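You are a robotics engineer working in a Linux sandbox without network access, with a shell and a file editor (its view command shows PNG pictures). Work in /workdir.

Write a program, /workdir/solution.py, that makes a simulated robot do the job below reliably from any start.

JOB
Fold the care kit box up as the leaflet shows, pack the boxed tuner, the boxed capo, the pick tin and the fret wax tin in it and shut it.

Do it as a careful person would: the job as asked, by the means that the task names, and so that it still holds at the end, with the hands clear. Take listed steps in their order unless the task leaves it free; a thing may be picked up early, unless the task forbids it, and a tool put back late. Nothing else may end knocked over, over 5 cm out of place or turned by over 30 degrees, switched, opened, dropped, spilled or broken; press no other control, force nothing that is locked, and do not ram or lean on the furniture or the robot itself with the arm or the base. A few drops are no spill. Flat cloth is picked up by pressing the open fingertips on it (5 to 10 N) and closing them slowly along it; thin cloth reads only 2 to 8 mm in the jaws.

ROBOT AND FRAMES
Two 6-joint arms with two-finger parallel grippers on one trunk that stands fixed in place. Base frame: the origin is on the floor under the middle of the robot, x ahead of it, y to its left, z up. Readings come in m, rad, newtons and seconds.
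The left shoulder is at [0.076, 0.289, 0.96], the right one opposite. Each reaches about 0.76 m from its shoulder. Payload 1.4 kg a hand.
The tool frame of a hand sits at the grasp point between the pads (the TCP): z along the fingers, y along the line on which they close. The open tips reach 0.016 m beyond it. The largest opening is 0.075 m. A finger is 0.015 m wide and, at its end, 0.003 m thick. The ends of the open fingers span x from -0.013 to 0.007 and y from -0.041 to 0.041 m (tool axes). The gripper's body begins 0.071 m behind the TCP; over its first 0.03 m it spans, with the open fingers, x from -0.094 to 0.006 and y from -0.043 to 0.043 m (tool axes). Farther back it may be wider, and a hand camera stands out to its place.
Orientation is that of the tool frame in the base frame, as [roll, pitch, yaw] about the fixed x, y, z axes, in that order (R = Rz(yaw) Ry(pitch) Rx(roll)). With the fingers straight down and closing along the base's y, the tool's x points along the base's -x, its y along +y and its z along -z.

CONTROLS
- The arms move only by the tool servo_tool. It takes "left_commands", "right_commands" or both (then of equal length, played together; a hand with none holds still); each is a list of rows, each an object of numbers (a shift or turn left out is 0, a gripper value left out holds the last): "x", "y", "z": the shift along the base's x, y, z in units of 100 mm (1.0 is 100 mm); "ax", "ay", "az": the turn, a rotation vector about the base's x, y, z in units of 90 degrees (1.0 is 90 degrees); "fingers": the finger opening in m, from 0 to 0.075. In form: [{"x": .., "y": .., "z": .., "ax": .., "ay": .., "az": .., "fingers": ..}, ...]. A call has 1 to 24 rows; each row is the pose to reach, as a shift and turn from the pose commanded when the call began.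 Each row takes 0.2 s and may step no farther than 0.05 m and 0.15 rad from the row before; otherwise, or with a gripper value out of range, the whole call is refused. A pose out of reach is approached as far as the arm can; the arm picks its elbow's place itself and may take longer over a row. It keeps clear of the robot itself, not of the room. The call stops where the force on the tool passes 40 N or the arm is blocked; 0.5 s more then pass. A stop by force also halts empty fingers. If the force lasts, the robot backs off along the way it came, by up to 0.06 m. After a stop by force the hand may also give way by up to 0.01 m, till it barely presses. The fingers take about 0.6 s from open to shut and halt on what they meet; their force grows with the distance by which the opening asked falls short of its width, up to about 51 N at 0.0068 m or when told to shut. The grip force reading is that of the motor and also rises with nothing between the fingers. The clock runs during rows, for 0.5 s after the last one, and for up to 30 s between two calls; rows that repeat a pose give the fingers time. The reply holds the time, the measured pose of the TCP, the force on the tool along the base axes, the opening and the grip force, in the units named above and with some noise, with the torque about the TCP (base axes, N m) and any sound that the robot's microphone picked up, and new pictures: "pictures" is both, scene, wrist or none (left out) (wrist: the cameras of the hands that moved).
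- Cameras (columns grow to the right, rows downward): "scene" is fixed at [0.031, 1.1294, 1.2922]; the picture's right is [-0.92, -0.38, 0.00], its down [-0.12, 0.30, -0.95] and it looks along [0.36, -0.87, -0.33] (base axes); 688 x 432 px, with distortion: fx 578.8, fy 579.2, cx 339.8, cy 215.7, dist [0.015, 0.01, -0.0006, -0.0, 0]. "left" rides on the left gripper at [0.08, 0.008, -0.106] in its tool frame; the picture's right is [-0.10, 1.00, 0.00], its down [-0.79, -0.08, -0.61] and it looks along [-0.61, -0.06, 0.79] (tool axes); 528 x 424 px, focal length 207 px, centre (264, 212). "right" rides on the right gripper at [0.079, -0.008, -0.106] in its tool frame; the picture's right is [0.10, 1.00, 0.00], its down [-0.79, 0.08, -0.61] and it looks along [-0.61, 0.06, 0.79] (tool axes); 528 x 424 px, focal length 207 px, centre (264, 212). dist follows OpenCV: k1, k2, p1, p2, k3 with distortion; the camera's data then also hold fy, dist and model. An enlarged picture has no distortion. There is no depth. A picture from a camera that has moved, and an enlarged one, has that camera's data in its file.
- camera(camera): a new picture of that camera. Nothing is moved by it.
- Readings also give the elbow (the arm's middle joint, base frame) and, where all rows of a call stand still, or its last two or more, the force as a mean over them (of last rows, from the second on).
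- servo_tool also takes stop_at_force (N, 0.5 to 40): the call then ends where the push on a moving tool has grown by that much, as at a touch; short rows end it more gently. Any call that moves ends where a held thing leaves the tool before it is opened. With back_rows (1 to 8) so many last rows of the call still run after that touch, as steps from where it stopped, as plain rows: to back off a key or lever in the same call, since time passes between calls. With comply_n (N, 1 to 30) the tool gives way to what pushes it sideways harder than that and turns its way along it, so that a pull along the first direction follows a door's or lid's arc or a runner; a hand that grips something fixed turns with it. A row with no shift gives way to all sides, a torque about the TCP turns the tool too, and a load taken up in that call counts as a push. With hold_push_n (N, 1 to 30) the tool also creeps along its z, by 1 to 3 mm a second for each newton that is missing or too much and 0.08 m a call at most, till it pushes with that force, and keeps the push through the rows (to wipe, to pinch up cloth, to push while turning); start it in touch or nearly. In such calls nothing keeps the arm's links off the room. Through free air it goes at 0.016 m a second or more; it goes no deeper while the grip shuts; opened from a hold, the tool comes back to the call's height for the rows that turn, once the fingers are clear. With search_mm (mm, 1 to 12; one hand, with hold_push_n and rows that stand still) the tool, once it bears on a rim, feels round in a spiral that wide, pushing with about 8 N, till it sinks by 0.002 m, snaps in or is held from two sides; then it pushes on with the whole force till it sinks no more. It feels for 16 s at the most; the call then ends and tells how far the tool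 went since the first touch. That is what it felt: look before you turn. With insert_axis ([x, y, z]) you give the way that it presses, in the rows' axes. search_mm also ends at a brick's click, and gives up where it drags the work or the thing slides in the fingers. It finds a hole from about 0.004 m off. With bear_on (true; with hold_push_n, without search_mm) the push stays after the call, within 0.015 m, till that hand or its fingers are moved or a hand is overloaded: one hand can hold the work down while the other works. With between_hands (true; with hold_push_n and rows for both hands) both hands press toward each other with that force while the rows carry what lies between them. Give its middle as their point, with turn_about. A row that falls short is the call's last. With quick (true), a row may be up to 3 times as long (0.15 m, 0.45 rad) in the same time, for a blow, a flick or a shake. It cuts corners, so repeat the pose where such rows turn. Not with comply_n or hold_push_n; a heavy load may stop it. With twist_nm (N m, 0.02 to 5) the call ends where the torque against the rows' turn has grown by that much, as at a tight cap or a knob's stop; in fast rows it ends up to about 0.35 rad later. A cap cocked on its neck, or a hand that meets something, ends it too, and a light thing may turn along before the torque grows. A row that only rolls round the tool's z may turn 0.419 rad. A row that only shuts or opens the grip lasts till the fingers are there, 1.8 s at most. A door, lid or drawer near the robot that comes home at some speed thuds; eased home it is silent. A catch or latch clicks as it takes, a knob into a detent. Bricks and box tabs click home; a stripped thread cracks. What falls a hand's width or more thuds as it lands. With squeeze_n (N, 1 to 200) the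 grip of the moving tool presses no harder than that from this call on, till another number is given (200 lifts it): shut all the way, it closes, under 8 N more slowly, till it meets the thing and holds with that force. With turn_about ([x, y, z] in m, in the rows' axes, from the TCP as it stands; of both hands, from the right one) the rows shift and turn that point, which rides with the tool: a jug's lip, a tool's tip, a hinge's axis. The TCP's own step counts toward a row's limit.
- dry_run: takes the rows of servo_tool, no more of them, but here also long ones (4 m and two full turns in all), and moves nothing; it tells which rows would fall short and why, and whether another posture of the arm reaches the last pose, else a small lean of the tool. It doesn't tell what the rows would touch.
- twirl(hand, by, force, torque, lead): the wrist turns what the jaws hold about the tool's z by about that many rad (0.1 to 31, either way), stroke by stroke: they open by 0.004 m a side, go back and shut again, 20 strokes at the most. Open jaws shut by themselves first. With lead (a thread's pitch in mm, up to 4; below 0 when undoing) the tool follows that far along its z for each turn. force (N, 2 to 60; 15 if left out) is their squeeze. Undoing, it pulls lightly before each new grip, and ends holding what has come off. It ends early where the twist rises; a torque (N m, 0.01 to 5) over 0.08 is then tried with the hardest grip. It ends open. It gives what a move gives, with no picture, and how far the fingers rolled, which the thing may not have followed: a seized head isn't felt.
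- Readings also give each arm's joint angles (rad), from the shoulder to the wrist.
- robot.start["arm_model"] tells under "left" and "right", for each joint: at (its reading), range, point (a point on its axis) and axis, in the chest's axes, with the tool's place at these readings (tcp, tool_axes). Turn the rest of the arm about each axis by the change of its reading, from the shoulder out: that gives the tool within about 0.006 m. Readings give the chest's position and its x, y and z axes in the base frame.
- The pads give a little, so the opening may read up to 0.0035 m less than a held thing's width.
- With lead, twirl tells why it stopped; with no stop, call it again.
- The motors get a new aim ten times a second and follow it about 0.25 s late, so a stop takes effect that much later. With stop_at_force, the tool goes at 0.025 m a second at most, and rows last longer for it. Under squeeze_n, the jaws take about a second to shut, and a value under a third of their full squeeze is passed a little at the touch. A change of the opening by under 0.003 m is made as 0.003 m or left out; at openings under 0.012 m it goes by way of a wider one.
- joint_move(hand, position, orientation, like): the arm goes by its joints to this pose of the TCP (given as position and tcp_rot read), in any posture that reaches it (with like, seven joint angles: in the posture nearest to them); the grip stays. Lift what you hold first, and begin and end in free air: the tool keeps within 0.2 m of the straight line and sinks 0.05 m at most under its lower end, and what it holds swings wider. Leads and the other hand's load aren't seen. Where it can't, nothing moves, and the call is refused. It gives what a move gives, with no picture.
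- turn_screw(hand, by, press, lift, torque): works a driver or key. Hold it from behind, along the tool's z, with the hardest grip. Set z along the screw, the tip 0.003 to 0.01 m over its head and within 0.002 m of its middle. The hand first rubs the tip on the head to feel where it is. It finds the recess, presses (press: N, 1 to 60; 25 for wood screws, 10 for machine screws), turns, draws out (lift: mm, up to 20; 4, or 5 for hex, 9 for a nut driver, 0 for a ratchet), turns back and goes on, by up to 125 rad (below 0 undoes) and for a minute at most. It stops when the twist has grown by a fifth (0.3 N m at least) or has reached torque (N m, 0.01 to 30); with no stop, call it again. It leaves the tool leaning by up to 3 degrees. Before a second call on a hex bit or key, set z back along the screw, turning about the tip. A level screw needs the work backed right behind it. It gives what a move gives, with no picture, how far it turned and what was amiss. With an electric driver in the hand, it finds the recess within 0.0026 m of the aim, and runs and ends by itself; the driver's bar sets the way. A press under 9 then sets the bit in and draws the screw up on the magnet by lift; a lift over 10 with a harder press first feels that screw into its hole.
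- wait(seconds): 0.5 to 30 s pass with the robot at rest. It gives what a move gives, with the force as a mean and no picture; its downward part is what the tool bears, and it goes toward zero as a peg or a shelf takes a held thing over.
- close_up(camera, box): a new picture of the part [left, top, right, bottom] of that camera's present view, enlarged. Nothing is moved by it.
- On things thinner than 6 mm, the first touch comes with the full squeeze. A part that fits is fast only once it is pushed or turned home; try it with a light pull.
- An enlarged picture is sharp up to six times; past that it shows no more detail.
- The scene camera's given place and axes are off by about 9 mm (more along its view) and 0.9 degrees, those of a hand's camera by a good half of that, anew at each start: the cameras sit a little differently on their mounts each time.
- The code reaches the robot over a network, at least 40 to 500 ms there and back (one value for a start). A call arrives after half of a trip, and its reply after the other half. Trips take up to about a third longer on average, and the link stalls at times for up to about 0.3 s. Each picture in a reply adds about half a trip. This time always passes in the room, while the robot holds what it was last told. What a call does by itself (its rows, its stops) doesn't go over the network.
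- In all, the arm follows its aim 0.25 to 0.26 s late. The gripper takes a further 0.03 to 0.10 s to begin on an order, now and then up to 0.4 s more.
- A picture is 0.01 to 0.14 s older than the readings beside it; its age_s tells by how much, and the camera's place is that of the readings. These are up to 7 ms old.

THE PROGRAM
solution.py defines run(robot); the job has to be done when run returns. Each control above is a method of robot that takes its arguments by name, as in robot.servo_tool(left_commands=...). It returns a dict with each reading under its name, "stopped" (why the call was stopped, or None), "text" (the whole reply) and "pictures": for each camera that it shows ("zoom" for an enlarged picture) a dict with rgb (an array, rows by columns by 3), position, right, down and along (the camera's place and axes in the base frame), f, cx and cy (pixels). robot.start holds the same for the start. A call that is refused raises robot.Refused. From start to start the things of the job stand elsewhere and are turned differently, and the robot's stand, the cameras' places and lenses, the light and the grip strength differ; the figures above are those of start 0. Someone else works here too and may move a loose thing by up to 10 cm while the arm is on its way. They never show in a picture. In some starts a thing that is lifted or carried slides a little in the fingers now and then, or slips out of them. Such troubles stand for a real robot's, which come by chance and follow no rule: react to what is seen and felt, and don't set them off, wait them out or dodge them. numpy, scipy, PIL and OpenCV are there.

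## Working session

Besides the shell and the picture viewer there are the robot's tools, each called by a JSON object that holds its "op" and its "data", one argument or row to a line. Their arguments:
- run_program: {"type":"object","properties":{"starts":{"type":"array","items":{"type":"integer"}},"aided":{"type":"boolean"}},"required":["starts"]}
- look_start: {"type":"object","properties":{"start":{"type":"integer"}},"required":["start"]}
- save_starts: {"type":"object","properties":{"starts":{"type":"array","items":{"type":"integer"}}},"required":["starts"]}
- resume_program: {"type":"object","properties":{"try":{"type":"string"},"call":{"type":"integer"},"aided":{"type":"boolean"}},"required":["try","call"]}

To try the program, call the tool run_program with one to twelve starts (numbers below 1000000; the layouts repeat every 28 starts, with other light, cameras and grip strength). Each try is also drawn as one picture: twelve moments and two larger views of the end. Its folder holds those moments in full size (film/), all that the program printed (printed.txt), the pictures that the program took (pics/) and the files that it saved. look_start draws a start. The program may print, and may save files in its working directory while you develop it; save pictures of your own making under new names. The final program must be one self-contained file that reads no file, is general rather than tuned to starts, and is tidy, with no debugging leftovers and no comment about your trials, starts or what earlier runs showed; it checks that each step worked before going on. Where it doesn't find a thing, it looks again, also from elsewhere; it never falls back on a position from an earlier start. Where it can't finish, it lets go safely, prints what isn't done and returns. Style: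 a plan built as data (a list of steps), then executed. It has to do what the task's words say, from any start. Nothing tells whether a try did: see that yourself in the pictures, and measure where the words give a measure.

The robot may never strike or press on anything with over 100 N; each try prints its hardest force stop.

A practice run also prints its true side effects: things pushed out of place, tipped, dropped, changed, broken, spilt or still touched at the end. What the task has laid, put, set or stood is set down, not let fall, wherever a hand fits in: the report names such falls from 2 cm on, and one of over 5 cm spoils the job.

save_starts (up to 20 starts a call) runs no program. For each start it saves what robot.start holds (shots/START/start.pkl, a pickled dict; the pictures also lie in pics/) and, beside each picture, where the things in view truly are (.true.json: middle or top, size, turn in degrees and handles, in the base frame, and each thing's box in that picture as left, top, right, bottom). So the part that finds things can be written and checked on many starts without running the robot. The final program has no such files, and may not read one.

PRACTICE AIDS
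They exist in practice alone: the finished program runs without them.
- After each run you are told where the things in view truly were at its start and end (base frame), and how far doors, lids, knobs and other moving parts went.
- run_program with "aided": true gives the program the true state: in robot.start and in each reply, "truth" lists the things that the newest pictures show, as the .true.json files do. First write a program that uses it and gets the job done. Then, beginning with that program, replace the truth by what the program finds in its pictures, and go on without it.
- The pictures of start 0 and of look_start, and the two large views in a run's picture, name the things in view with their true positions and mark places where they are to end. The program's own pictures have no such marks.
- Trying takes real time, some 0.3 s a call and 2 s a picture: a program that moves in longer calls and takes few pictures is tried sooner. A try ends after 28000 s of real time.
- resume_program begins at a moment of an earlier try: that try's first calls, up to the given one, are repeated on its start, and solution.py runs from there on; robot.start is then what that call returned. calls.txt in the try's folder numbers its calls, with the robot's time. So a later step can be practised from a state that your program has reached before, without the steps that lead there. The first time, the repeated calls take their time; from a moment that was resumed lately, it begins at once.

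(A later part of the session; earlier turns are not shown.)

```bash
cd /workdir && cat src/d_rig.py src/e_job.py
```

```text
class Goal:
    """A true tool pose with an opening, and a force that the tool is to exert at a point in its own axes."""
    def __init__(self,p,R,opening,force=(0,0,0),at=(0,0,TIP)):
        self.p,self.R,self.opening,self.force,self.at=np.array(p,float),R,opening,np.array(force,float),np.array(at,float)
    def but(self,**changes): return Goal(**{**vars(self),**changes})
    def shifted(self,d): return self.but(p=self.p+d)
    def eased(self): return self.but(force=(0,0,0))
    def raised(self,height): return self.eased().shifted(Z*height)
    def backed(self,distance): return self.eased().shifted(-self.R[:,2]*distance)
    def toward(self,o,u):
        def mix(a,b): return a+(b-a)*u
        return Goal(mix(self.p,o.p),rot(rotvec(o.R@self.R.T)*u)@self.R,o.opening,mix(self.force,o.force),mix(self.at,o.at))
    def gap(self,o): return np.linalg.norm(o.p-self.p)+0.001*np.linalg.norm(o.force-self.force),np.linalg.norm(rotvec(o.R@self.R.T))
def finger_end(R,opening,finger):
    """In tool axes, the lowest spot on the end of one finger (+1 or -1 along the tool's y, 0 for the middle)."""
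    return vec(-0.002-0.006*np.tanh(R[2,0]*12),finger*opening/2,TIP)
def tip_goal(point,R,opening=0.0,finger=0,force=(0,0,0)):
    """The goal that puts a finger's end at a point."""
    at=finger_end(R,opening,finger)
    return Goal(point-R@at,R,opening,force,at)
TRIM=vec(0.04,0.04,0.04,0.08,0.11,0.11)
class Rig:
    """Both arms, moved and read in true coordinates."""
    def __init__(self,robot):
        self.robot,self.reply=robot,robot.start; self.arms={h:Arm(h) for h in SIDE}
        self.command={h:self.read(h) for h in SIDE}; self.trim={h:np.zeros(6) for h in SIDE}
        self.goal={h:Goal(*self.pose(h),OPEN) for h in SIDE}; self.carrying=False; self.heard=''; self.adrift=set(SIDE)
    def read(self,h): return np.array(self.reply[h+'_position']),Rotation.from_euler('xyz',self.reply[h+'_tcp_rot']).as_matrix()
    def opening(self,h): return self.reply[h+'_opening']
    def force(self,h): return np.linalg.norm(self.reply[h+'_contact_force'])
    def bent(self,h): return self.arms[h].bent(inverse(h,*self.read(h))[0],inverse(h,*self.command[h])[0])
    def pose(self,h): return self.arms[h].pose(self.bent(h))
    def tip(self,h,finger=0):
        p,R=self.pose(h)
        return p+R@finger_end(R,self.opening(h),finger)
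    def miss(self,h):
        """The way from the fingertip to its goal."""
        p,R=self.pose(h); goal=self.goal[h]
        return goal.p+goal.R@goal.at-p-R@goal.at
    def view(self,h):
        """The hand camera's picture of the last reply, or else a new one."""
        pictures=self.reply.get('pictures') or {}
        picture=pictures[h] if h in pictures else self.robot.camera(camera=h)['pictures'][h]
        return View(self.arms[h],picture,self.read(h),self.bent(h),self.opening(h),(*self.pose(OTHER[h]),self.opening(OTHER[h])))
    def wait(self,seconds):
        self.reply=self.robot.wait(seconds=seconds); self.heard+=str(self.reply.get('heard',''))
    def by_joints(self,h,goal):
        """Takes a hand through free air by its joints. A stop leaves the commanded pose known only roughly; this fixes it again."""
        p,R,_=self.row(h,goal,0); angles=Rotation.from_matrix(R).as_euler('xyz')
        self.reply=self.robot.joint_move(hand=h,position=p.tolist(),orientation=angles.tolist(),like=list(self.reply[h+'_joint angles']))
        self.command[h]=(p,R); self.goal[h]=goal; self.trim[h]=np.zeros(6); self.adrift.discard(h)
    def withdraw(self,h):
        """Unloads a hand and draws it back and up from wherever it stands, as far as the arm can."""
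        p,R=self.read(h); opening=min(OPEN,self.opening(h)+0.01); back=p-R[:,2]*0.02; self.trim[h]=np.zeros(6)
        places=[p,p,(p+back)/2]+[back+Z*rise for rise in np.arange(0,np.clip(0.88-back[2],0.001,0.08),0.015)]
        self.play({h:[(place,R,opening) for place in places]},1,False,200); self.goal[h]=Goal(*self.pose(h),opening)
    def row(self,h,goal,trim):
        _,command,margin=self.arms[h].aim(goal)
        if margin<-0.05: raise Trouble(f'the {h} hand cannot reach {goal.p.round(3)}')
        return (*chain(h,command+trim)[:2],goal.opening)
    def move(self,step=0.035,hold=1,look=False,squeeze=None,**paths):
        """Takes each named hand through its goal or list of goals; step is the way made in one row."""
        paths={h:[self.goal[h]]+(g if isinstance(g,list) else [g]) for h,g in paths.items()}; rows={h:[] for h in paths}
        for i in range(1,max(map(len,paths.values()))):
            legs={h:(g[min(i-1,len(g)-1)],g[min(i,len(g)-1)]) for h,g in paths.items()}
            n=max(1,*(int(np.ceil(max(a.gap(b)[0]/step,a.gap(b)[1]/min(0.13,step*8)))) for a,b in legs.values()))
            for h,(a,b) in legs.items():
                for j in range(1,n+1):
                    self.trim[h]=self.trim[h]*max(0,1-a.gap(b)[0]/n/0.03)
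                    rows[h].append(self.row(h,a.toward(b,j/n),self.trim[h]))
        for h in paths: self.goal[h]=paths[h][-1]
        return self.play(rows,hold,look,squeeze)
    def settle(self,*hands,look=False):
        """Takes out what the joints' friction has left of the way to the goals."""
        for h in hands:
            error=self.arms[h].aim(self.goal[h])[0]-inverse(h,*self.read(h))[0]
            self.trim[h]=self.trim[h]+np.clip(error,-0.03,0.03)*0.8
        return self.play({h:[self.row(h,self.goal[h],self.trim[h])] for h in hands},1,look,None)
    def follow(self,limit=20,within=0.003,loose=vec(0,0,0),**goals):
        """Takes loaded fingertips to their goals, making up for what the load bends the arms, but not along the loose axes."""
        self.goal.update(goals)
        for _ in range(4):
            self.play({h:[self.row(h,g,self.trim[h])] for h,g in goals.items()},1,False,None); there=True
            if max(map(self.force,goals))>limit: return False
            for h,g in goals.items():
                miss=self.miss(h); left=miss*loose; error=inverse(h,g.p-left,g.R)[0]-inverse(h,*self.pose(h))[0]
                self.trim[h]=np.clip(self.trim[h]+np.clip(error,-0.03,0.03)*0.7,-TRIM,TRIM)
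                there&=np.linalg.norm(miss-left)<within and np.abs(error).max()<0.04
            if there: break
        return True
    def play(self,rows,hold,look,squeeze):
        """Sends rows of commanded poses, split where they step too far; tells whether they all ran."""
        last={h:(*self.command[h],None) for h in rows}; fine={h:[] for h in rows}
        for poses in zip(*rows.values()):
            legs={h:(Goal(*last[h]),Goal(*pose)) for h,pose in zip(rows,poses)}
            n=max(1,*(int(np.ceil(max(a.gap(b)[0]/0.048,a.gap(b)[1]/0.145))) for a,b in legs.values()))
            for h,(a,b) in legs.items(): fine[h]+=[a.toward(b,(j+1)/n) for j in range(n)]
            last=dict(zip(rows,poses))
        for goals in fine.values(): goals+=[goals[-1]]*hold
        count=max(map(len,fine.values())); first=0
        while first<count:
            call={'pictures':'wrist'} if look and first+24>=count else {}
            if squeeze: call['squeeze_n']=squeeze
            for h,goals in fine.items():
                p,R=self.command[h]
                call[h+'_commands']=[dict(zip(('x','y','z','ax','ay','az','fingers'),map(float,np.r_[(g.p-p)*10,rotvec(g.R@R.T)*2/np.pi,np.clip(g.opening,0,OPEN)]))) for g in goals[first:first+24]]
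            self.reply=self.robot.servo_tool(**call); why=self.reply['stopped']; self.heard+=str(self.reply.get('heard',''))
            if why or any('reach' in key for key in self.reply):
                self.command.update({h:self.read(h) for h in fine}); self.adrift=set(SIDE)
                if why and 'left the tool' in why and not self.carrying:
                    done=int(why.split('row ')[1].split()[0].strip(':')) if 'row ' in why else 24
                    return self.play({h:[(g.p,g.R,g.opening) for g in goals[min(first+done,count)-1:]] for h,goals in fine.items()},0,look,squeeze)
                for h in fine: self.trim[h]=np.zeros(6); self.goal[h]=Goal(*self.pose(h),self.goal[h].opening)
                raise Trouble(why or 'an arm fell short of its path')
            for h,goals in fine.items(): g=goals[first:first+24][-1]; self.command[h]=(g.p,g.R)
            first+=24
def finger_balls():
    """Balls (x, y beyond the pad, z, radius) that fill one finger."""
    balls=[]
    for up in np.arange(0.0015,0.07,0.007):
        back=np.interp(up,[0,0.02,0.055,0.07],[-0.011,-0.027,-0.06,-0.09]); r=np.interp(up,[0,0.028,0.065],[0.0015,0.0036,0.01])
        balls+=[(x,r,TIP-up,r) for x in np.linspace(back+r,0.005-r,int((0.005-back)/(0.006+r))+1)]
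    return np.array(balls)
FINGER=finger_balls()
PALM=np.array([(x,y,-0.073,0.017) for x in(-0.08,-0.056,-0.032,-0.008) for y in(-0.03,0,0.03)]+[(-0.044,0,z,0.03) for z in(-0.1,-0.125,-0.15,-0.175)]+[(0.086,0,-0.115,0.026)]+[(x,0,-0.115,0.012) for x in(0,0.02,0.04,0.06)])
HAND=2*len(FINGER)+len(PALM)
def ball_gap(a,b): return np.min(cdist(a[:,:3],b[:,:3])-a[:,3:]-b[:,3])
def arm_balls(h,q,opening):
    """Balls (place and radius) that fill an arm at these joint angles, the fingers' first."""
    p,R,axes,(_,shoulder,elbow,knuckle,wrist,_)=chain(h,q)
    hand=np.concatenate([FINGER*[1,s,1,1]+[0,s*opening/2,0,0] for s in(1,-1)]+[PALM]); hand[:,:3]=hand[:,:3]@R.T+p
    motor=axes[4]*SIDE[h]; fore=elbow+rot(-axes[1]*0.74)@(knuckle-elbow)*0.28
    rods=((shoulder-vec(0.02,0,0.07),shoulder,0.035,3),(shoulder,elbow,0.04,8),(fore,knuckle,0.04,8),(knuckle-axes[3]*0.02,knuckle+axes[3]*0.02,0.034,2),(wrist+motor*0.035,wrist+motor*0.066,0.033,2),(knuckle,wrist+motor*0.035,0.027,3))
    return np.concatenate([hand,[(*(a+(b-a)*k/(n-1)),r) for a,b,r,n in rods for k in range(n)]])
class Body:
    """An arm at a goal: its balls where they truly are and where the robot reckons them, and its joints' leeway."""
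    def __init__(self,arm,goal):
        _,command,self.leeway=arm.aim(goal); shift=arm.shift(arm.x)
        self.balls=arm_balls(arm.h,inverse(arm.h,goal.p-shift,goal.R)[0],goal.opening)+(*shift,0); self.reckoned=arm_balls(arm.h,command,goal.opening)
    def above(self,z): return self.balls[self.balls[:,2]>z]
    def own_gap(self):
        """The gap between the arm and the platform, and between the hand and the shoulder."""
        def gap(balls):
            loose=np.delete(balls,np.s_[HAND:HAND+3],0); outside=np.maximum(np.abs(loose[:,:3]-(0,0,0.839))-(0.162,0.43,0.029),0)
            return min(np.min(np.linalg.norm(outside,axis=1)-loose[:,3]),ball_gap(balls[:HAND],balls[HAND:HAND+11])+0.01)
        return min(gap(self.reckoned),gap(self.balls)+0.015)
    def arm_gap(self,other): return min(ball_gap(self.reckoned,other.reckoned),ball_gap(self.balls,other.balls)+0.015)
def card_gap(balls,frames,skip=()):
    gaps=[1]
    for name,(R,t) in frames.items():
        if name not in skip:
            local=(balls[:,:3]-t)@R; outline=PANELS[name].outline
            gaps.append(np.min(np.linalg.norm(local-np.clip(local,outline.min(0),outline.max(0)),axis=1)-balls[:,3])-HALF)
    return min(gaps)
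def crossings(h,a,b):
    """Paths from a to b: with evenly turning joints, straight, and bowed toward the robot or with the fingers tipped away."""
    qa,qb=inverse(h,a.p,a.R)[0],inverse(h,b.p,b.R)[0]
    shares=np.linspace(0,1,int(max(np.abs(qb-qa).max()/0.06,a.gap(b)[0]/0.025))+2)[1:]; even=[Goal(*chain(h,qa+(qb-qa)*u)[:2],b.opening) for u in shares]
    yield even
    for bow,tip in((0,0),(0.08,0),(0,25),(0.08,25),(0.15,0)):
        yield [Goal(a.p+(b.p-a.p)*u-X*bow*sin(180*u),turn(Y,-tip*sin(180*u))@g.R,b.opening) for g,u in zip(even,shares)]
def lifted(arm,goal,height):
    """A goal raised toward a height as far as the arm reaches."""
    goals=(goal.raised(z-goal.p[2]) for z in np.arange(height,goal.p[2],-0.012))
    return next((g for g in goals if arm.aim(g)[2]>0.1),goal.eased())
class Job:
    """What is known of the table, and the moves and looks that all steps share."""
    def __init__(self,robot):
        self.rig=Rig(robot); self.goods=make_goods(); self.angles=dict.fromkeys(PANELS,0.0)
        self.board=None; self.load=None; self.sights={}; self.pictures=[]; self.chosen=[]; self.shunned=[]; self.expect(); self.put_box(0.43,0.08,0)
    def put_box(self,x,y,yaw):
        """Notes the box's place; what lies in it goes along."""
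        R,t=turn(Z,yaw),vec(x,y,BOARD_Z+HALF)
        for good in self.lying():
            if PANELS['base'].covers((good.p-self.t)[None]@self.R)[0]: good.p,good.R=t+R@self.R.T@(good.p-self.t),R@self.R.T@good.R
        self.place,self.R,self.t=vec(x,y,yaw),R,t
    def expect(self,names=(),*shapes):
        """Notes that these panels are about to move, and the shapes they may end in, the likeliest first."""
        self.doubt=names,shapes or({},); self.angles.update(self.doubt[1][0])
    def at(self,x,y,z=0):
        """A point given in mm from the middle of the box's floor."""
        return self.t+self.R@vec(x,y,z)/1000+Z*HALF
    def axes(self,yaw,lean_x=0,lean_y=0): return self.R@hand_axes(yaw,lean_x,lean_y)
    def frames(self,**angles): return panel_frames(self.R,self.t,{**self.angles,**angles})
    def swing(self,name,along,**angles): return Swing(self.frames(**angles),name,along)
    def lying(self,but=None): return [good for good in self.goods.values() if good.p is not None and good is not but]
    def body(self,h,goal): return Body(self.rig.arms[h],goal)
    def slack(self,body,but=None):
        """How far an arm stays from its limits, the platform, the leaflet and the goods; it is usable above zero."""
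        gaps=[(body.leeway-0.11)/10,body.own_gap()-0.028]+[good.gap(body.balls)-0.002 for good in self.lying(but)]
        return min(gaps+[self.board.leaflet_gap(body.balls)-0.005] if self.board else gaps)
    def reaches(self,h,*goals): return all(self.slack(self.body(h,goal))>0 for goal in goals)
    def penalty(self,h,goal):
        """The extra cost of a goal near the arm's full stretch, or like one that has run into trouble."""
        return 400*overreach(h,goal,0.025)+10*sum(h==hand and sum(goal.gap(other))<0.08 for hand,other in self.shunned)
    def route(self,h,goal):
        """The lowest way up, across and down to a goal that keeps clear of everything, or else the one that does so best."""
        here=self.rig.goal[h].eased(); frames=self.frames(); other=self.body(OTHER[h],self.rig.goal[OTHER[h]]); arm=self.rig.arms[h]; routes=[]
        def room(g,across):
            body=self.body(h,g); balls=body.balls; gaps=[(body.leeway-0.03)/5,body.own_gap()-0.024,body.arm_gap(other)-0.03]
            if across:
                for points in self.carried(h,g): balls=np.r_[balls,np.c_[points,np.zeros(len(points))]]
                gaps+=[card_gap(balls,frames)-0.014,np.min(balls[:,2]-balls[:,3])-BOARD_Z-0.015]+[good.gap(balls)-0.012 for good in self.lying()]
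                if self.board: gaps.append(self.board.leaflet_gap(balls)-0.001)
            return min(gaps)
        for high in(0.8,0.83,0.86,0.9,0.95,1.0):
            a,b=lifted(arm,here,high),lifted(arm,goal,high)
            ends=min(room(a,True),room(b,True),room(here.toward(a,0.5),False),room(goal.toward(b,0.5),False))
            for path in crossings(h,a,b):
                across=[lifted(arm,g,high) for g in path]; least=min(ends,*(room(g,True) for g in across if ends>-0.01),1)
                routes.append((least,[a,a]+across[2:-1:3]+[b,b,goal]))
                if least>0: return routes[-1]
        return max(routes,key=lambda route:route[0])
    def travel(self,h,goal,look=False):
        room,path=self.route(h,goal)
        if room<-0.003 and goal.gap(parked(h))[0]>0.01 and not self.load:
            self.travel(h,parked(h)); room,path=self.route(h,goal)
        if room<-0.01: raise Trouble(f'the {h} hand has no clear way')
        if h in self.rig.adrift: self.rig.move(**{h:path[0]}); self.rig.by_joints(h,path[0])
        self.rig.move(**{h:path},step=0.04,look=look)
    def is_parked(self,h): return self.rig.goal[h].gap(parked(h))[0]<0.01
    def park(self,h):
        """Takes a hand out of the way; the other one goes first where it hems this one in."""
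        rooms={hand:self.route(hand,parked(hand))[0] for hand in SIDE if not self.is_parked(hand)}
        if h in rooms:
            if rooms[h]<min(-0.002,rooms.get(OTHER[h],-1)): self.travel(OTHER[h],parked(OTHER[h]))
            self.travel(h,parked(h))
    def view_from(self,h,goal):
        """Takes a picture from a goal, with the other hand out of the way."""
        self.park(OTHER[h]); self.travel(h,goal); self.rig.move(**{h:goal},look=True)
        return self.rig.view(h)
    def vantages(self,target,distance):
        """Hands and goals from which a point shows ahead of the open fingers, with what it costs to go there."""
        frames=self.frames()
        for h,s in SIDE.items():
            for yaw in range(-135,136,45):
                for lean_x,lean_y in((0,0),(-22,0),(22,0),(0,25),(0,-22),(-20,22),(-35,0)):
                    R=hand_axes(yaw,lean_x,s*lean_y); goal=Goal(target-R[:,2]*distance,R,OPEN); body=self.body(h,goal)
                    if body.leeway>0.19 and self.slack(body)>0.003 and card_gap(body.balls,frames)>0.025:
                        yield np.hypot(lean_x,lean_y)/40+goal.gap(parked(h))[0]*3+abs(yaw)/150,h,goal
    def outlooks(self,names,distance):
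        """Hands and goals for looking at the box, first those from which the angles of these panels show best."""
        frames=self.frames(); middles=[t+R@PANELS[name].outline.mean(0) for name,(R,t) in frames.items() if name in names]
        turned=[(name,self.frames(**{name:self.angles[name]+5})) for name in names]; found=[]
        for cost,h,goal in self.vantages(np.mean(middles or [self.at(0,-30,20)],0),distance):
            mount,mask=self.sights[h]; camera=mount.carried(goal.p,goal.R); edges=card_edges(camera,frames,mask,self.board)
            shows=[np.sum(np.minimum(np.abs(edges.misses(camera,other))/4,1)*(1+edges.on_board)) for name,other in turned]
            found.append((np.sum(np.sqrt(shows))/max(1,len(names))*2+np.sqrt(np.sum(0.2+edges.on_board))-cost,h,goal,camera.t))
        taken=[]
        for _,h,goal,eye in sorted(found,key=lambda f:-f[0]):
            if all(np.linalg.norm(eye-before)>0.1 for before in taken):
                taken.append(eye)
                yield h,goal
    def carried(self,h,goal):
        """The points of what a hand holds when it stands at a goal."""
        return [goal.p+self.load.solid@goal.R.T] if self.load and self.load.hand==h else []
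    def card_fit(self,views):
        solids=[good.points() for good in self.lying()]+[points for h in SIDE for points in self.carried(h,self.rig.goal[h])]
        return CardFit(views,self.board,solids,self.place,self.angles)
    def measure(self,views):
        """Fits the box's place and the angles that are in doubt to pictures; tells whether the box shows."""
        names,guesses=self.doubt
        fixed=[name for name in PANELS if not any(name in family(other) for other in names)]; fits,results=[],[]
        for spans in((),(0.03,),(0.12,0.03)):
            fit=self.card_fit(views)
            for span in spans: fit.search(fixed,span)
            fit.refine(fixed,[],0.008,(10,6,4,3)); fits.append(fit); fit=max(fits,key=lambda f:f.quality(fixed))
            if spans and fit.quality(fixed)>0.77: break
        placed_well=fit.quality(fixed)>0.55
        for guess in guesses:
            fit.angles={**self.angles,**guess}
            for name in names*(1+(len(names)>1)): fit.scan(name,100 if len(guesses)==1 else 20)
            results.append((fit.score(PANELS),fit.angles))
        fit.angles=max(results,key=lambda result:result[0])[1]
        loose=[name for name in PANELS if name in names or fit.angles[name]>8]; fit.refine(PANELS,loose,0.003,(3,2))
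        if placed_well and fit.quality(PANELS)<0.73:
            for name in loose*2: fit.scan(name,30)
        if fit.quality(PANELS)<0.69: return False
        self.put_box(*fit.place); self.angles={**fit.angles,**LOCKED} if fit.angles['W']>78 else fit.angles; self.expect()
        return True
    def look_over(self):
        """Looks at the box from two sides, and from others if need be."""
        names=self.doubt[0]
        for distance in(0.1 if names else 0.15,0.21):
            views=[]
            for h,goal in itertools.islice(self.outlooks(names,distance),3):
                views.append(self.view_from(h,goal))
                if len(views)>1 and self.measure(views[-2:]): return
        raise Trouble('the box does not show')
    def inspect(self):
        """Measures the box's place and the angles that are in doubt; once more if the looks were aimed at the wrong place."""
        before,angles,doubt=self.t,dict(self.angles),self.doubt; self.look_over()
        if np.linalg.norm(self.t-before)>0.035: self.angles,self.doubt=angles,doubt; self.look_over()
    def confirm(self,h):
        """Makes sure by the hand's picture that the box is still in its place, and corrects that place."""
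        fit=self.card_fit([self.rig.view(h)]); fit.refine(PANELS,[],0.003,(6,4,3)); support=fit.support(PANELS)
        if len(support)<40: return
        if support.mean()<0.55: raise Trouble('the box is not where it was')
        self.put_box(*fit.place)
    def track(self,**angles):
        """Corrects the box's place by both hands' pictures while they hold some panels at about these angles."""
        views=[self.rig.view(h) for h in SIDE]; fits=[]
        for span in(0,0.03):
            fit=self.card_fit(views); fit.angles.update(angles); fits.append(fit)
            if span: fit.search(family('B'),span)
            fit.refine(PANELS,list(angles),0.005,(12,8,5,3))
            if fit.quality(PANELS)>0.8: break
        fit=max(fits,key=lambda f:f.quality(PANELS))
        if fit.quality(PANELS)<0.55: raise Trouble('the box has slid away')
        self.put_box(*fit.place)
    def screened(self,view,good,near):
        """Mask of what may hide a good near a point: the hands, and the walls that stand before it."""
        hidden=view.hidden(4); camera=view.camera()
        for name,(R,t) in self.frames().items():
            if self.angles[name]>30 and card_depth(camera,{name:(R,t)},camera.pixels(near+good.solid)).min()<camera.local(near)[2]:
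                camera.fill_hull(hidden,PANELS[name].outline@R.T+t)
        return hidden
    def trace(self,view,good):
        """Tells by its outline in a picture whether a good lies flat about where it was put, and corrects its pose."""
        support,p,R=trace_good(good,view,self.screened(view,good,good.p))
        if support>0.72: good.p,good.R=p,R
        return support>0.72
    def spot(self,view,good,near=None):
        """Finds a good by its colour, if near is given only close to that point; tells whether it shows."""
        hidden=view.hidden(4) if near is None else self.screened(view,good,near)
        found=[f for f in find_good(good,view,self.board,hidden) if f[0]<2.7 and (near is None or np.linalg.norm(f[1]-near)<0.13)]
        if found: _,good.p,good.R=min(found,key=lambda f:f[0])
        return bool(found)
    def glance(self,target,distance,tried):
        """A picture of a point from the nearest vantage that is unlike those tried."""
        for _,h,goal in sorted(self.vantages(target,distance),key=lambda v:v[0]):
            if all(goal.gap(before)[0]>0.08 or goal.gap(before)[1]>1.2 for before in tried):
                tried.append(goal)
                return self.view_from(h,goal)
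        return None
    def seek(self,good):
        """Looks for a good where it was last seen, and then all over the table."""
        spots=[self.board.t+self.board.R@vec(x,y,BOARD_Z) for y in(0.34,-0.34,0.1,-0.1) for x in(-0.07,0.07)]; tried=[]
        last,good.p=good.p,None
        if last is not None: spots=[last]*2+sorted(spots,key=lambda spot:np.linalg.norm(spot-last))
        for target in spots+[self.at(0,0)]+spots:
            view=self.glance(target,0.17,tried)
            if view and self.spot(view,good): return
        raise Trouble(f'the {good.name} does not show')
def parked(h): return Goal((0.34,0.42*SIDE[h],0.95),DOWN,OPEN)
SURVEY=[(0,0.05,0.92,0,0,0),(-0.02,-0.03,0.85,40,-20,-15),(0,0.13,0.85,0,-10,30),(-0.09,0.05,0.84,-70,15,10),(0.08,0,0.84,-90,-28,0),(0,0,0.87,-100,-5,20)]
def survey(job,h):
    """Pictures of the flat blank from postures that differ in every joint; from farther off too, if few of them show it."""
    s=SIDE[h]; views=[]; job.park(OTHER[h])
    for back in(0,0.03,0.06):
        for x,y,z,yaw,lean_x,lean_y in SURVEY:
            wish=Goal((job.t[0]+x-back,job.t[1]-0.04+s*y,z+back),hand_axes(s*yaw,lean_x,s*lean_y),OPEN)
            goals=(wish.toward(wish.but(p=vec(0.38,0.2*s,z+back)),u) for u in np.linspace(0,1,21))
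            for goal in itertools.islice((g for g in goals if job.reaches(h,g)),1):
                job.rig.move(**{h:goal},step=0.045,hold=2,look=True); views.append(job.rig.view(h))
        if sum(align(view,job.frames()) is not None for view in views)>4: return views
    raise Trouble(f'the {h} camera does not show the blank well')
def find_blank(job):
    """Finds the flat blank and learns from pictures of it how the arms and their cameras truly stand."""
    rig=job.rig; job.board=None; job.sights={}
    for arm in rig.arms.values(): arm.x=Arm.PRIOR.copy()
    def views():
        yield [rig.view(h) for h in SIDE]
        for y in(0.1,-0.05,0.25): yield [job.view_from('left' if y>0 else 'right',Goal((0.34,y,1.0),DOWN,OPEN))]
    for pictures in views():
        score,place=max(best_place([view],[flat_outline()],(0.44,0.08,0),(0.2,0.32,27),(0.008,0.008,4.5),0.01) for view in pictures)
        if score>0.08: break
    else: raise Trouble('the blank does not show')
    job.put_box(*place); job.pictures=survey(job,'left')+survey(job,'right')
    for _ in range(2):
        shots=[(view,edges,view.finger_edges()) for view in job.pictures for edges in[align(view,job.frames())] if edges]
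        place,miss=calibrate(rig.arms,shots,job.place); job.put_box(*place)
    for h in SIDE: rig.goal[h]=Goal(*rig.pose(h),OPEN); rig.trim[h]=np.zeros(6)
    job.sights={view.arm.h:(view.on_tool(),view.hidden(6,other=False)) for view in job.pictures}
    job.inspect()
    return miss<0.5 and np.all(np.abs(job.place-place)<(0.004,0.004,1.5))
def find_goods(job):
    """Finds the packing board and the four goods."""
    views=[job.glance(vec(job.t[0]-0.02,job.t[1]-0.06+y,BOARD_Z),0.22,[]) for y in(-0.32,0.32)]; views=[view for view in views if view]
    board,score=search_board(job.pictures[::2]+views*2,job.t[:2]-(0,0.05))
    if score<0.02: return False
    job.board=board
    for good in job.goods.values():
        if not any(job.spot(view,good) for view in views): job.seek(good)
    return True
```

```bash
cd /workdir && cat src/g_pack.py src/h_plan.py; cat dev/dbg.py; cat sm
```

```text
SLOTS={'boxed tuner':(-37,26),'boxed capo':(37,28),'pick tin':(-35,-34),'fret wax tin':(35,-34)}
PAD=vec(-0.004,0,TIP-0.007)
Load=namedtuple('Load','hand solid good origin grasp')
Grip=namedtuple('Grip','cost hand goal width pitch across')
def grip_axes(yaw,lean,tilt=0):
    """The hand's axes with the jaws' line turned by yaw and tilted, and the wrist leaning about that line."""
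    return turn(Z,yaw)@turn(X,tilt)@turn(Y,lean)@DOWN
def holding(job,h,point,R,opening):
    """The goal that has a point between the pads, drawn back as far as the fingers must be to stay off the ground."""
    goal=Goal(point-R@PAD,R,opening,at=PAD); balls=job.body(h,goal).balls[:HAND]
    floor=job.board.level(balls[:,:3],0.004)+2*HALF*PANELS['base'].covers((balls[:,:3]-job.t)@job.R)
    return goal.backed(max(0,0.0025-np.min(balls[:,2]-balls[:,3]-floor))/-R[2,2])
def fits(job,h,goal,good):
    """Whether a hand can come down to a goal at a good, and go up again, without touching anything else."""
    frames=job.frames()
    for g in(goal,goal.raised(0.025),goal.raised(0.065)):
        body=job.body(h,g)
        if job.slack(body,good)<0 or card_gap(body.above(BOARD_Z+0.009),frames)<0.002: return False
    return True
def grips(job,good,hands=SIDE):
    """Ways to take a good: with its width between the jaws, how far the fingers pitch from its down, and which axis is across."""
    normal=good.R[:,2]*np.sign(good.R[2,2]+1e-9); lines=[]
    if not good.round: lines=[(good.R[:,k],k) for k in(0,1)]
    elif normal[2]>0.5: lines=[(unit(np.cross(normal,turn(Z,a)@X)),1) for a in range(0,180,15)]
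    else: lines=[(unit(np.cross(normal,Z)),1)]
    for (line,k),sign in itertools.product(lines,(1,-1)):
        line=line*sign; slope=np.degrees(np.arcsin(line[2])); width=2*good.half[k]
        if abs(slope)>35: continue
        for h,lean,lack in itertools.product(hands,(0,-12,12,-24,24,-36,34),(0,-9,9,-18,18)):
            R=grip_axes(heading(line)-90,lean,slope+lack); goal=Goal(good.p-R@PAD,R,OPEN); q,_,leeway=job.rig.arms[h].aim(goal.raised(0.065))
            if leeway<0.11: continue
            pitch=np.degrees(np.arctan2(normal@R[:,0],-normal@R[:,2]))
            cost=abs(lean)/4+abs(slope)/2+lack**2/12+25*(width>0.055)+abs(q[5])*2+abs(good.p[1]-0.3*SIDE[h])*30
            yield Grip(cost+job.penalty(h,goal),h,goal,width,pitch,k)
def usable_grip(job,good,grip):
    """The grip with the widest opening that has room at the good; None if none has."""
    for spare in(0.026,0.012):
        goal=holding(job,grip.hand,good.p,grip.goal.R,min(OPEN,grip.width+spare))
        if goal.gap(grip.goal)[0]<0.008 and fits(job,grip.hand,goal,good): return grip._replace(goal=goal)
    return None
def put_downs(job,good,grip,spot,yaws):
    """Ways to set a gripped good down flat at a spot, with the jaws' line at one of the yaws: cost and goal."""
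    found=[]
    for yaw,lack in itertools.product(yaws,(0,-11,11,-22,22)):
        lean=(grip.pitch+90)%180-90+lack
        for lean in(lean,lean-180*np.sign(lean)):
            if -40<lean<36:
                R=grip_axes(yaw,lean); point=spot+Z*(good.half[2]+good.radius*sin(abs(lack)))
                goal=Goal(point-R@(grip.goal.R.T@(good.p-grip.goal.p)),R,grip.width+0.008,at=PAD)
                found.append((abs(lean)/4+lack**2/6+abs(inverse(grip.hand,point,R)[0][5])*2+job.penalty(grip.hand,goal),goal))
    return next((way for way in sorted(found,key=lambda f:f[0]) if fits(job,grip.hand,way[1],good)),None)
def best_carry(job,good,places,hands=SIDE):
    """The cheapest grip and goal for taking a good to one of the places (cost, spot, axes of the spot or None)."""
    best=None
    for grip in sorted(grips(job,good,hands),key=lambda g:g.cost):
        if best and grip.cost>best[0]-places[0][0]: break
        grip=usable_grip(job,good,grip)
        for price,spot,yaw in places if grip else():
            if best and grip.cost+price>best[0]: break
            yaws=range(0,360,30) if yaw is None or good.round else [yaw+90*(1-grip.across)+half for half in(0,180)]
            found=put_downs(job,good,grip,spot,yaws)
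            if found and (not best or grip.cost+price+found[0]<best[0]): best=(grip.cost+price+found[0],grip,found[1],spot)
    return best
def carry(job,good,places):
    """Picks a good up and sets it down at one of the places."""
    rig=job.rig; hands=SIDE
    for _ in range(5):
        plan=best_carry(job,good,places(),hands) or best_carry(job,good,places())
        if not plan: raise Trouble(f'no hand can move the {good.name}')
        _,grip,down,spot=plan; h=grip.hand; hands=[h]; above=grip.goal.raised(0.055).but(opening=OPEN); before,points=good.p,good.points()
        if not job.spot(job.view_from(h,above),good,before): job.seek(good)
        elif cdist(points,good.points()).min(1).max()<0.012: break
    else: raise Trouble(f'the {good.name} does not stay in its place')
    job.chosen=[(h,grip.goal),(h,down)]; same=min(grips(job,good,hands),key=lambda g:g.goal.gap(grip.goal)[1])
    at=holding(job,h,good.p,grip.goal.R if good.round else same.goal.R,grip.goal.opening)
    rig.move(**{h:[at.raised(0.04),at.raised(0.008)]},step=0.02); rig.settle(h); rig.move(**{h:at},step=0.01,hold=0)
    closed=at.but(opening=0.0); rig.move(**{h:closed},squeeze=22,hold=4)
    def held(): return -0.007<rig.opening(h)-grip.width<0.005
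    if not held():
        rig.move(**{h:[at,at,at.raised(0.06)]},squeeze=200)
        raise Trouble(f'the {good.name} is not between the fingers')
    job.load=Load(h,(good.points()-at.p)@at.R,good,good.p,at); good.p=None; rig.carrying=True; down=down.but(opening=0.0)
    try:
        job.travel(h,down.raised(0.06),look=True); before=job.t
        if not held(): raise Trouble(f'the {good.name} has slipped out of the fingers')
        if PANELS['base'].covers((spot-job.t)[None]@job.R)[0]: job.confirm(h); spot=spot+job.t-before; down=down.shifted(job.t-before)
        rig.move(**{h:down.raised(0.012)},step=0.02); rig.settle(h); rig.move(**{h:down},step=0.006,hold=2)
    except Trouble:
        if not held(): job.load=None; good.p=vec(*rig.pose(h)[0][:2],BOARD_Z+good.half[2])
        raise
    finally: rig.carrying=False
    job.load=None; good.p=spot+Z*good.half[2]; good.R=turn(Z,heading(down.R[:,1])-90*grip.across); free=down.but(opening=grip.width+0.008)
    rig.move(**{h:[free]*4+[free.raised(0.065)]},step=0.015,squeeze=200,hold=0)
    view=job.view_from(h,free.raised(0.07).but(opening=OPEN))
    if not (job.trace(view,good) or job.spot(view,good,good.p)): job.seek(good)
def put_back(job):
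    """Sets the held good down again where it was taken."""
    rig=job.rig; h,_,good,p,goal=job.load
    job.travel(h,goal.but(opening=0.0).raised(0.01)); rig.move(**{h:goal.but(opening=0.0)},step=0.006)
    job.load=None; good.p=p; rig.move(**{h:[goal]*4+[goal.raised(0.06)]},squeeze=200)
def work_gap(job,points):
    """How far points lie from the ground that the blank and the fingers take up at its present place and its stations."""
    ground=np.concatenate([corners((-0.15,0.15),(-0.35,0.235),[0])@turn(Z,yaw).T+(x,y,0) for x,y,yaw in(job.place,station(job,'out'),station(job,'home'))])
    bounds=ConvexHull(ground[:,:2]).equations
    return np.max(points[...,:2]@bounds[:,:2].T+bounds[:,2],-1)
def free_spots(job,good):
    """Level spots in easy reach and out of the way, the nearest first."""
    board=job.board; spots=corners(np.arange(0.28,0.52,0.02),np.arange(-0.6,0.61,0.015),[0]); beyond=board.beyond(spots); x,y,_=board.local(spots).T
    ok=((beyond<-good.radius-0.004)|(beyond>good.radius+0.02))&(np.abs(x)<0.14)&(np.abs(y)<0.5)&(work_gap(job,spots)>good.radius+0.008)
    for other in job.lying(good): ok&=np.linalg.norm(spots[:,:2]-other.p[:2],axis=1)>good.radius+other.radius+0.03
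    spots[:,2]=board.level(spots); costs=np.linalg.norm(spots-good.p,axis=1)*60+np.hypot(spots[:,0]-0.36,np.abs(spots[:,1])-0.33)*80
    order=[k for k in np.argsort(costs) if ok[k]]
    return [(costs[k],spots[k],None) for k in order[:24:3]]
def clear_way(job):
    """Sets aside the goods that lie where the blank and the fingers have to go."""
    def in_the_way(): return sorted((good for good in job.lying() if work_gap(job,good.points()).min()<0),key=lambda good:-work_gap(job,good.p))
    for good in in_the_way(): carry(job,good,lambda:free_spots(job,good))
    return not in_the_way()
def is_packed(job,good):
    if good.p is None or abs(good.R[2,2])<0.95: return False
    x,y,_=((good.points()-job.t)@job.R*1000).T; slot=job.at(*SLOTS[good.name])
    return np.abs(x).max()<78 and -69<y.min() and y.max()<59 and np.linalg.norm((good.p-slot)[:2])<0.013
def pack(job,name):
    """Puts a good in its place in the box, by way of a nearer spot where no one grip will do."""
    good=job.goods[name]
    if is_packed(job,good): return True
    def places(): return [(0,job.at(*SLOTS[name]),job.place[2])]+[(25+cost/4,spot,yaw) for cost,spot,yaw in free_spots(job,good)]
    if good.p is None: job.seek(good)
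    carry(job,good,places)
    return is_packed(job,good)
def check_packing(job):
    """Looks into the box for all four goods, and packs again any that is not in its place."""
    astray=list(job.goods.values()); tried=[]
    for _ in range(3):
        view=astray and job.glance(job.at(0,0,10),0.13,tried)
        if view: job.measure([view]); astray=[good for good in astray if not (good.p is not None and job.trace(view,good) and is_packed(job,good))]
    for good in astray: job.seek(good); pack(job,good.name)
    return all(is_packed(job,good) for good in job.goods.values())
Step=namedtuple('Step','what station action arguments tries')
PLAN=[Step('find the blank',None,find_blank,(),3),
      Step('find the goods',None,find_goods,(),3),
      Step('clear the way',None,clear_way,(),6),
      Step('start the inner wall','out',pry,('I',),7),
      Step('start the near side','out',pry,('N',),7),
      Step('fold the near side up','out',fold_over,('N',),4),
      Step('start the far side','home',pry,('F',),7),
      Step('fold the far side up','home',fold_over,('F',),4),
      Step('fold the far front ear in','home',fold_ear,('FF',),4),
      Step('fold the near front ear in','home',fold_ear,('NF',),4),
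      Step('fold the far back ear in','home',fold_ear,('FB',),4),
      Step('fold the near back ear in','home',fold_ear,('NB',),4),
      Step('stand the far side up','home',set_upright,('F',),3),
      Step('stand the near side up','home',set_upright,('N',),3),
      Step('roll the front wall over','home',roll_front,(),6),
      Step('start the near wing','out',pry,('NW',),7),
      Step('fold the near wing up','out',fold_over,('NW',),4),
      Step('start the far wing','home',pry,('FW',),7),
      Step('fold the far wing up','home',fold_over,('FW',),4),
      Step('start the lid flap','home',pry,('LF',),7),
      Step('fold the lid flap up','home',fold_over,('LF',),4),
      Step('start the back wall','home',start_back,(),4),
      Step('raise the back wall','home',raise_back,(),4),
      *(Step(f'pack the {name}','home',pack,(name,),7) for name in SLOTS),
      Step('check the packing','home',check_packing,(),4),
      Step('shut the lid','home',shut,(),5)]
def let_go(job):
    """Sets down what is held, takes the load off the card, and draws both hands back."""
    rig=job.rig
    if job.load: put_back(job)
    for h in SIDE:
        with suppress(Trouble):
            if rig.pose(h)[0][2]<0.93: rig.withdraw(h)
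    for h in [*SIDE]*2:
        with suppress(Trouble): job.park(h)
    for h in SIDE:
        if not job.is_parked(h): rig.by_joints(h,parked(h))
def carry_out(job,step):
    """Tries a step till its check passes; after a trouble the hands let go and the box is looked at anew."""
    troubled=False; job.chosen=[]; job.shunned=[]
    for _ in range(step.tries):
        try:
            if troubled:
                let_go(job)
                if job.board: job.inspect()
            troubled=False
            if step.station: keep_station(job,step.station)
            if step.action(job,*step.arguments): return True
        except (Trouble,job.rig.robot.Refused) as trouble:
            print(f'{step.what}: {trouble}'); troubled=True; job.shunned+=job.chosen
    return False
def run(robot):
    job=Job(robot); left=list(itertools.dropwhile(lambda step:carry_out(job,step),PLAN))
    try: let_go(job)
    except (Trouble,robot.Refused) as trouble: print(f'the hands are not clear: {trouble}')
    print('Not done: '+', '.join(step.what for step in left) if left else 'The box is folded, packed and shut.')
import json,pickle,base64,sys,zlib,time,traceback
np.set_printoptions(precision=4,suppress=True,linewidth=200)
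SHORT={'care kit box':'box','right front ear':'NF','left front ear':'FF','right back ear':'NB','left back ear':'FB','right side':'N','left side':'F','front wall':'W','wall top':'T','inner wall':'I','back wall':'B','lid':'L','lid flap':'LF','right lid wing':'NW','left lid wing':'FW'}
def truth(r): return {SHORT.get(t['name'][13:],SHORT.get(t['name'],t['name'])):t for t in r.get('truth',[])}
CHEAT=False; STOP=None; LOG=open('log.txt','w')
def log(*a): print(*a,file=LOG,flush=True)
class Spy:
    def __init__(s,robot): s.r=robot; s.start=robot.start; s.Refused=robot.Refused; s.n=0; s.T=truth(robot.start); s.all=dict(s.T); s.top=0
    def __getattr__(s,k):
        def call(**a):
            r=getattr(s.r,k)(**a); s.n+=1; T=truth(r)
            if T: s.T=T; s.all.update(T)
            if 'left_contact_force' in r:
                F=[np.round(r[h+'_contact_force']).astype(int).tolist() for h in SIDE]
                log('    #',s.n,k[:5],*[f"{h[0]}{len(a[h+'_commands'])} {(np.array(r[h+'_position'])*1000).round().astype(int).tolist()} F{f} o{r[h+'_opening']*1000:.0f}" for h,f in zip(SIDE,F) if h+'_commands' in a],r.get('stopped') or '',r.get('heard',''))
            for key in r:
                if key not in s.start and key not in('stopped','text','pictures','truth') and not any(w in key for w in('joints allow','mean force','taken','stop')): log('  >>',s.n,key,str(r[key])[:150])
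            return r
        return call
def pack_view(v): return dict(h=v.arm.h,rgb=v.rgb,mount=vars(v.mount),bent=v.bent,opening=v.opening,other=v.other,x=v.arm.x,tint=v.arm.board_tint)
def draw(view,camera,frames):
    im=view.rgb[...,::-1].copy(); e=card_edges(camera,frames,view.hidden())
    for u in e.uv: cv2.circle(im,tuple(np.round(u).astype(int).tolist()),0,(255,0,255),-1)
    return im
class Dbg(Job):
    def __init__(s,robot):
        s.spy=Spy(robot); Job.__init__(s,s.spy); s.rig.job=s; s.first=0; s.off=None
        if 'RESUME' in globals():
            d,extra=min(((pickle.loads(zlib.decompress(base64.b64decode(b))),e) for b,e in RESUME),key=lambda c:abs(c[0].get('clock',0)-robot.start['clock'])*('clock' in c[0])+sum(np.linalg.norm(c[0]['command'][h][0]-robot.start[h+'_position']) for h in SIDE)+0.3*np.linalg.norm(c[0]['job']['place'][:2]-truth(robot.start).get('box',{'centre':c[0]['job']['place']})['centre'][:2])); exec(extra,globals()); s.spy.n=d['n']; s.first=globals().get('FIRST',d['k']); vars(s).update(d['job']); s.rig.command=d['command']; s.rig.trim=d['trim']
            for h in SIDE: vars(s.rig.arms[h]).update(d['arms'][h]); s.rig.goal[h]=Goal(**d['goal'][h]); s.sights[h]=(Camera(**d['sights'][h][0]),d['sights'][h][1])
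            for n,(p,R) in d['goods'].items(): s.goods[n].p,s.goods[n].R=p,R
            s.board=Board(*d['board']); s.put_box(*s.place)
            if 'TROUBLED' in globals():
                for h in SIDE: s.rig.command[h]=s.rig.read(h); s.rig.trim[h]=np.zeros(6); s.rig.goal[h]=Goal(*s.rig.pose(h),s.rig.opening(h)); log(h,s.rig.reply[h+'_joint angles'],s.rig.arms[h].aim(s.rig.goal[h])[2],s.rig.arms[h].aim(s.rig.goal[h].backed(0.02))[2])
                s.put_box(*TROUBLED); let_go(s); s.inspect()
    def mark(s,k):
        if not s.board: return
        d=dict(k=k,n=s.spy.n,clock=s.rig.reply['clock'],job=dict(place=s.place,angles=s.angles,off=s.off),command=s.rig.command,trim=s.rig.trim,arms={h:vars(s.rig.arms[h]) for h in SIDE},goal={h:vars(s.rig.goal[h]) for h in SIDE},
               sights={h:(vars(c),m) for h,(c,m) in s.sights.items()},goods={n:(g.p,g.R) for n,g in s.goods.items()},board=(*s.board.t[:2],s.board.yaw))
        open(f'mark_{k}.z','wb').write(zlib.compress(pickle.dumps(d)))
    def local(s,p): return ((p-s.t)@s.R*1000-[0,0,1.5]).round(1)
    def box_error(s):
        b=s.spy.all.get('box')
        if not b: return None
        e=s.place-[*b['centre'][:2],b['yaw']%360-180]
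        if s.off is None: s.off=e
        return ((e-s.off)*[1000,1000,1]).round().astype(int).tolist()
    def keep(s,kind,views,before,**more):
        pickle.dump(dict(kind=kind,views=[pack_view(v) for v in views],before=before,after=(s.place,dict(s.angles)),T=dict(s.spy.all),board=s.board and (*s.board.t[:2],s.board.yaw),goods={n:(g.p,g.R) for n,g in s.goods.items()},off=s.off,**more),open(f'keep_{s.spy.n:03d}_{kind}.pkl','wb'))
    def measure(s,views):
        names,guesses=s.doubt; before=(s.place,dict(s.angles)); t0=time.time(); ok=Job.measure(s,views); T=s.spy.all; s.keep('measure',views,before,names=names,guesses=guesses)
        wrong={n:T[n]['now'] for n in PANELS if n in T and abs(T[n]['now']-s.angles[n])>(6 if n not in('T','I') else 12)}
        log(' ',s.spy.n,'measure',ok,s.box_error(),*[f"{n}={s.angles[n]:.0f}"+(f"/{T[n]['now']:.0f}" if n in T else '') for n in PANELS if n in names or n in wrong],(s.place*[1000,1000,1]).round().tolist(),'WRONG'*bool(wrong))
        cv2.imwrite(f'fit_{s.spy.n:03d}.jpg',np.hstack([draw(v,v.camera(),s.frames()) for v in views]))
        if CHEAT:
            s.angles.update(wrong)
            if not ok or np.abs(s.box_error()).max()>6: b=T['box']; s.put_box(*(s.off+[*b['centre'][:2],b['yaw']%360-180])); log('   pose cheated'); ok=True
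        return ok
    def confirm(s,h):
        before=(s.place,dict(s.angles)); view=s.rig.view(h)
        try: Job.confirm(s,h); log(' ',s.spy.n,'confirm',((s.place-before[0])*[1000,1000,1]).round(1).tolist(),s.box_error())
        except Trouble:
            log(' ',s.spy.n,'confirm FAILED',s.box_error())
            if not CHEAT or np.abs(s.box_error()).max()>6: raise
        finally: s.keep('confirm',[view],before)
    def track(s,**angles):
        before=(s.place,dict(s.angles)); e=s.box_error(); views=[]; real=s.card_fit
        def spy(v): views[:]=v; s.fit=real(v); return s.fit
        s.card_fit=spy; Job.track(s,**angles); del s.card_fit; s.keep('track',views,before,angles=angles)
        log(' ',s.spy.n,'measure track',((s.place-before[0])*[1000,1000,1]).round(1).tolist(),s.box_error(),f'q{s.fit.quality(PANELS):.2f}',*[f"{n}{s.fit.angles[n]:.0f}" for n in angles])
        cv2.imwrite(f'fit_{s.spy.n:03d}.jpg',np.hstack([draw(v,c,s.fit.frames()) for v,c in zip(views,s.fit.cameras)]))
    def trace(s,view,good):
        before=good.p; ok=Job.trace(s,view,good); t=s.spy.all.get(good.name)
        log(' ',s.spy.n,'spot',good.name,'trace' if ok else 'NOTRACE',(good.p*1000).round(),'box',s.local(good.p),*([((good.p-t['centre']-np.r_[s.off[:2],0])*1000).round(),t['tilt']] if t else []))
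        if not ok: s.keep('trace',[view],before,name=good.name,near=before)
        return ok
    def spot(s,view,good,near=None):
        before=good.p; ok=Job.spot(s,view,good,near); t=s.spy.all.get(good.name); s.keep('spot'+good.name[-5:].strip().replace(' ',''),[view],before,name=good.name,near=near)
        log(' ',s.spy.n,'spot',good.name,ok,*([(good.p*1000).round(),'box',s.local(good.p),f'tilt {np.degrees(np.arccos(abs(good.R[2,2]))):.0f}'] if ok else []),*([((good.p-t['centre']-np.r_[s.off[:2],0])*1000).round(),t['tilt']] if t and ok else []))
        return ok
WATCH=None; real_move=Rig.move
def watched(s,step=0.035,hold=1,look=False,squeeze=None,**paths):
    if not WATCH or step>0.021 or look: return real_move(s,step,hold,look,squeeze,**paths)
    paths={h:g if isinstance(g,list) else [g] for h,g in paths.items()}; n=max(map(len,paths.values())); k=WATCH[1]; job=s.job
    for i in range(0,n,k):
        real_move(s,step,hold*(i+k>=n),False,squeeze,**{h:g[i:i+k] or g[-1:] for h,g in paths.items()})
        for h in paths:
            r=job.spy.camera(camera=h); cv2.imwrite(f'x_{job.spy.n:03d}.jpg',np.asarray(r['pictures'][h]['rgb'])[...,::-1]); T=job.spy.all; g=s.goal[h]; p,R=s.pose(h)
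            log('   w',job.spy.n,h[0],*[f"{m}={T[m]['now']:.0f}" for m in WATCH[0].split() if m in T],'want',job.local(g.p+g.R@g.at).round(),'is',job.local(p+R@g.at).round(),np.round(s.reply[h+'_contact_force']),np.round(np.array(T['box']['centre'][:2])*1000))
Rig.move=watched; real_follow=Rig.follow; FWATCH=None
def followed(s,limit=20,within=0.003,loose=vec(0,0,0),**goals):
    ok=real_follow(s,limit,within,loose,**goals); job=s.job
    for h,g in goals.items():
        if FWATCH: r=job.spy.camera(camera=h); cv2.imwrite(f'x_{job.spy.n:03d}.jpg',np.asarray(r['pictures'][h]['rgb'])[...,::-1])
        T=job.spy.all; p,R=s.pose(h)
        log('   f' if FWATCH or not ok else '    #f',job.spy.n,h[0],ok,*[f"{m}={T[m]['now']:.0f}" for m in (FWATCH or '').split() if m in T],'want',job.local(g.p+g.R@g.at).round(),'is',job.local(p+R@g.at).round(),np.round(s.reply[h+'_contact_force']),*([np.round(np.array(T['box']['centre'][:2])*1000),T['box']['yaw']] if FWATCH else []))
    return ok
Rig.follow=followed
real_carry_out=carry_out; real_keep=keep_station
def keep_station(job,name):
    n=job.spy.n; before=job.place
    try: real_keep(job,name)
    except Exception as e: log('  TROUBLE in slide',job.spy.n,repr(e)); raise
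    if job.spy.n>n: log('  slid',((before-station(job,name))*[1000,1000,1]).round().astype(int).tolist(),'>',((job.place-station(job,name))*[1000,1000,1]).round().astype(int).tolist())
def run(robot):
    job=Dbg(robot); t0=time.time(); out=[]
    for k,step in enumerate(PLAN):
        if k<job.first: continue
        job.mark(k)
        if k==STOP: break
        log(k,step.what,'call',job.spy.n,f'{time.time()-t0:.0f}s'); count=[0]
        def action(*a):
            count[0]+=1
            try: return step.action(*a)
            except Exception as e: log('  TROUBLE',job.spy.n,repr(e)); raise
        try: ok=real_carry_out(job,step._replace(action=action))
        except Exception: traceback.print_exc(); ok=False
        if count[0]>1: out.append(f'{step.what} x{count[0]}')
        if not ok: print('FAILED',k,step.what); break
    else: k+=1
    print('steps',k,'calls',job.spy.n,f'{time.time()-t0:.0f}s',out)
    try: let_go(job)
    except Exception as e: print('let go',e)
def first_try(k,**patch):
    step=PLAN[k]; keep={n:globals()[n] for n in patch}; globals().update(patch)
    def action(*a):
        try: return step.action(*a)
        finally: globals().update(keep)
    PLAN[k]=step._replace(action=action)
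def say(job,tag,h='left',names='W T I',finger=0):
    r=job.spy.camera(camera=h); cv2.imwrite(f'x_{job.spy.n:03d}.jpg',np.asarray(r['pictures'][h]['rgb'])[...,::-1]); T=job.spy.T; rig=job.rig
    log('   s',job.spy.n,tag,*[f"{m}={T[m]['now']:.0f}" for m in names.split() if m in T],'tip',job.local(rig.tip(h,finger)).round(),np.round(rig.reply[h+'_contact_force']),f"o{rig.opening(h)*1000:.1f} g{rig.reply[h+'_gripper_force']:.0f}",rig.heard)
#!/bin/bash
# sm RUN : one line per step
python3 - $1 <<'P'
import sys,glob,re
for d in sorted(glob.glob(f'/workdir/runs/{sys.argv[1]}*')):
    print('==',d.split('/')[-1],end=''); 
    for l in open(d+'/log.txt'):
        l=l.rstrip()
        if l.startswith('    #') or ' confirm [' in l or ('spot' in l and 'False' in l): continue
        if re.match(r'\d+ \w',l): print(' |'+l.split()[0]+':',end='')
        elif 'measure track' in l: print(' t'+''.join(re.findall(r'\[.*?\]',l)[:1]).replace(' ',''),end='')
        elif ' measure ' in l:
            w=l.split(); e=re.search(r'\[(.*?)\]',l).group(1); big=max(abs(int(x)) for x in e.split(','))>4
            print(' '+('' if w[2]=='True' else 'NOFIT ')+(f'[{e}]'.replace(' ','') if big else '')+(','.join(x for x in w if '=' in x) or '.')+('!@'+w[0] if 'WRONG' in l or big else ''),end='')
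        elif ' spot ' in l:
            m=re.findall(r'\[(.*?)\]',l); e=max(abs(float(x)) for x in m[2].split()) if len(m)>2 else 0
            print(' s'+(f'({l.split()[0]} err {e:.0f})' if e>7 else ''),end='')
        else: print(' <'+l.strip()[:110]+'>',end='')
    print()
P
```

```bash
cd /workdir && cp -r src dev/src_v7 && ./mk "CHEAT=False" 114_start36 28 114_start33 28 114_start35 28 114_start30 7
```

```text
resume 114_start36 call 721
resume 114_start33 call 657
resume 114_start35 call 659
resume 114_start30 call 205
```

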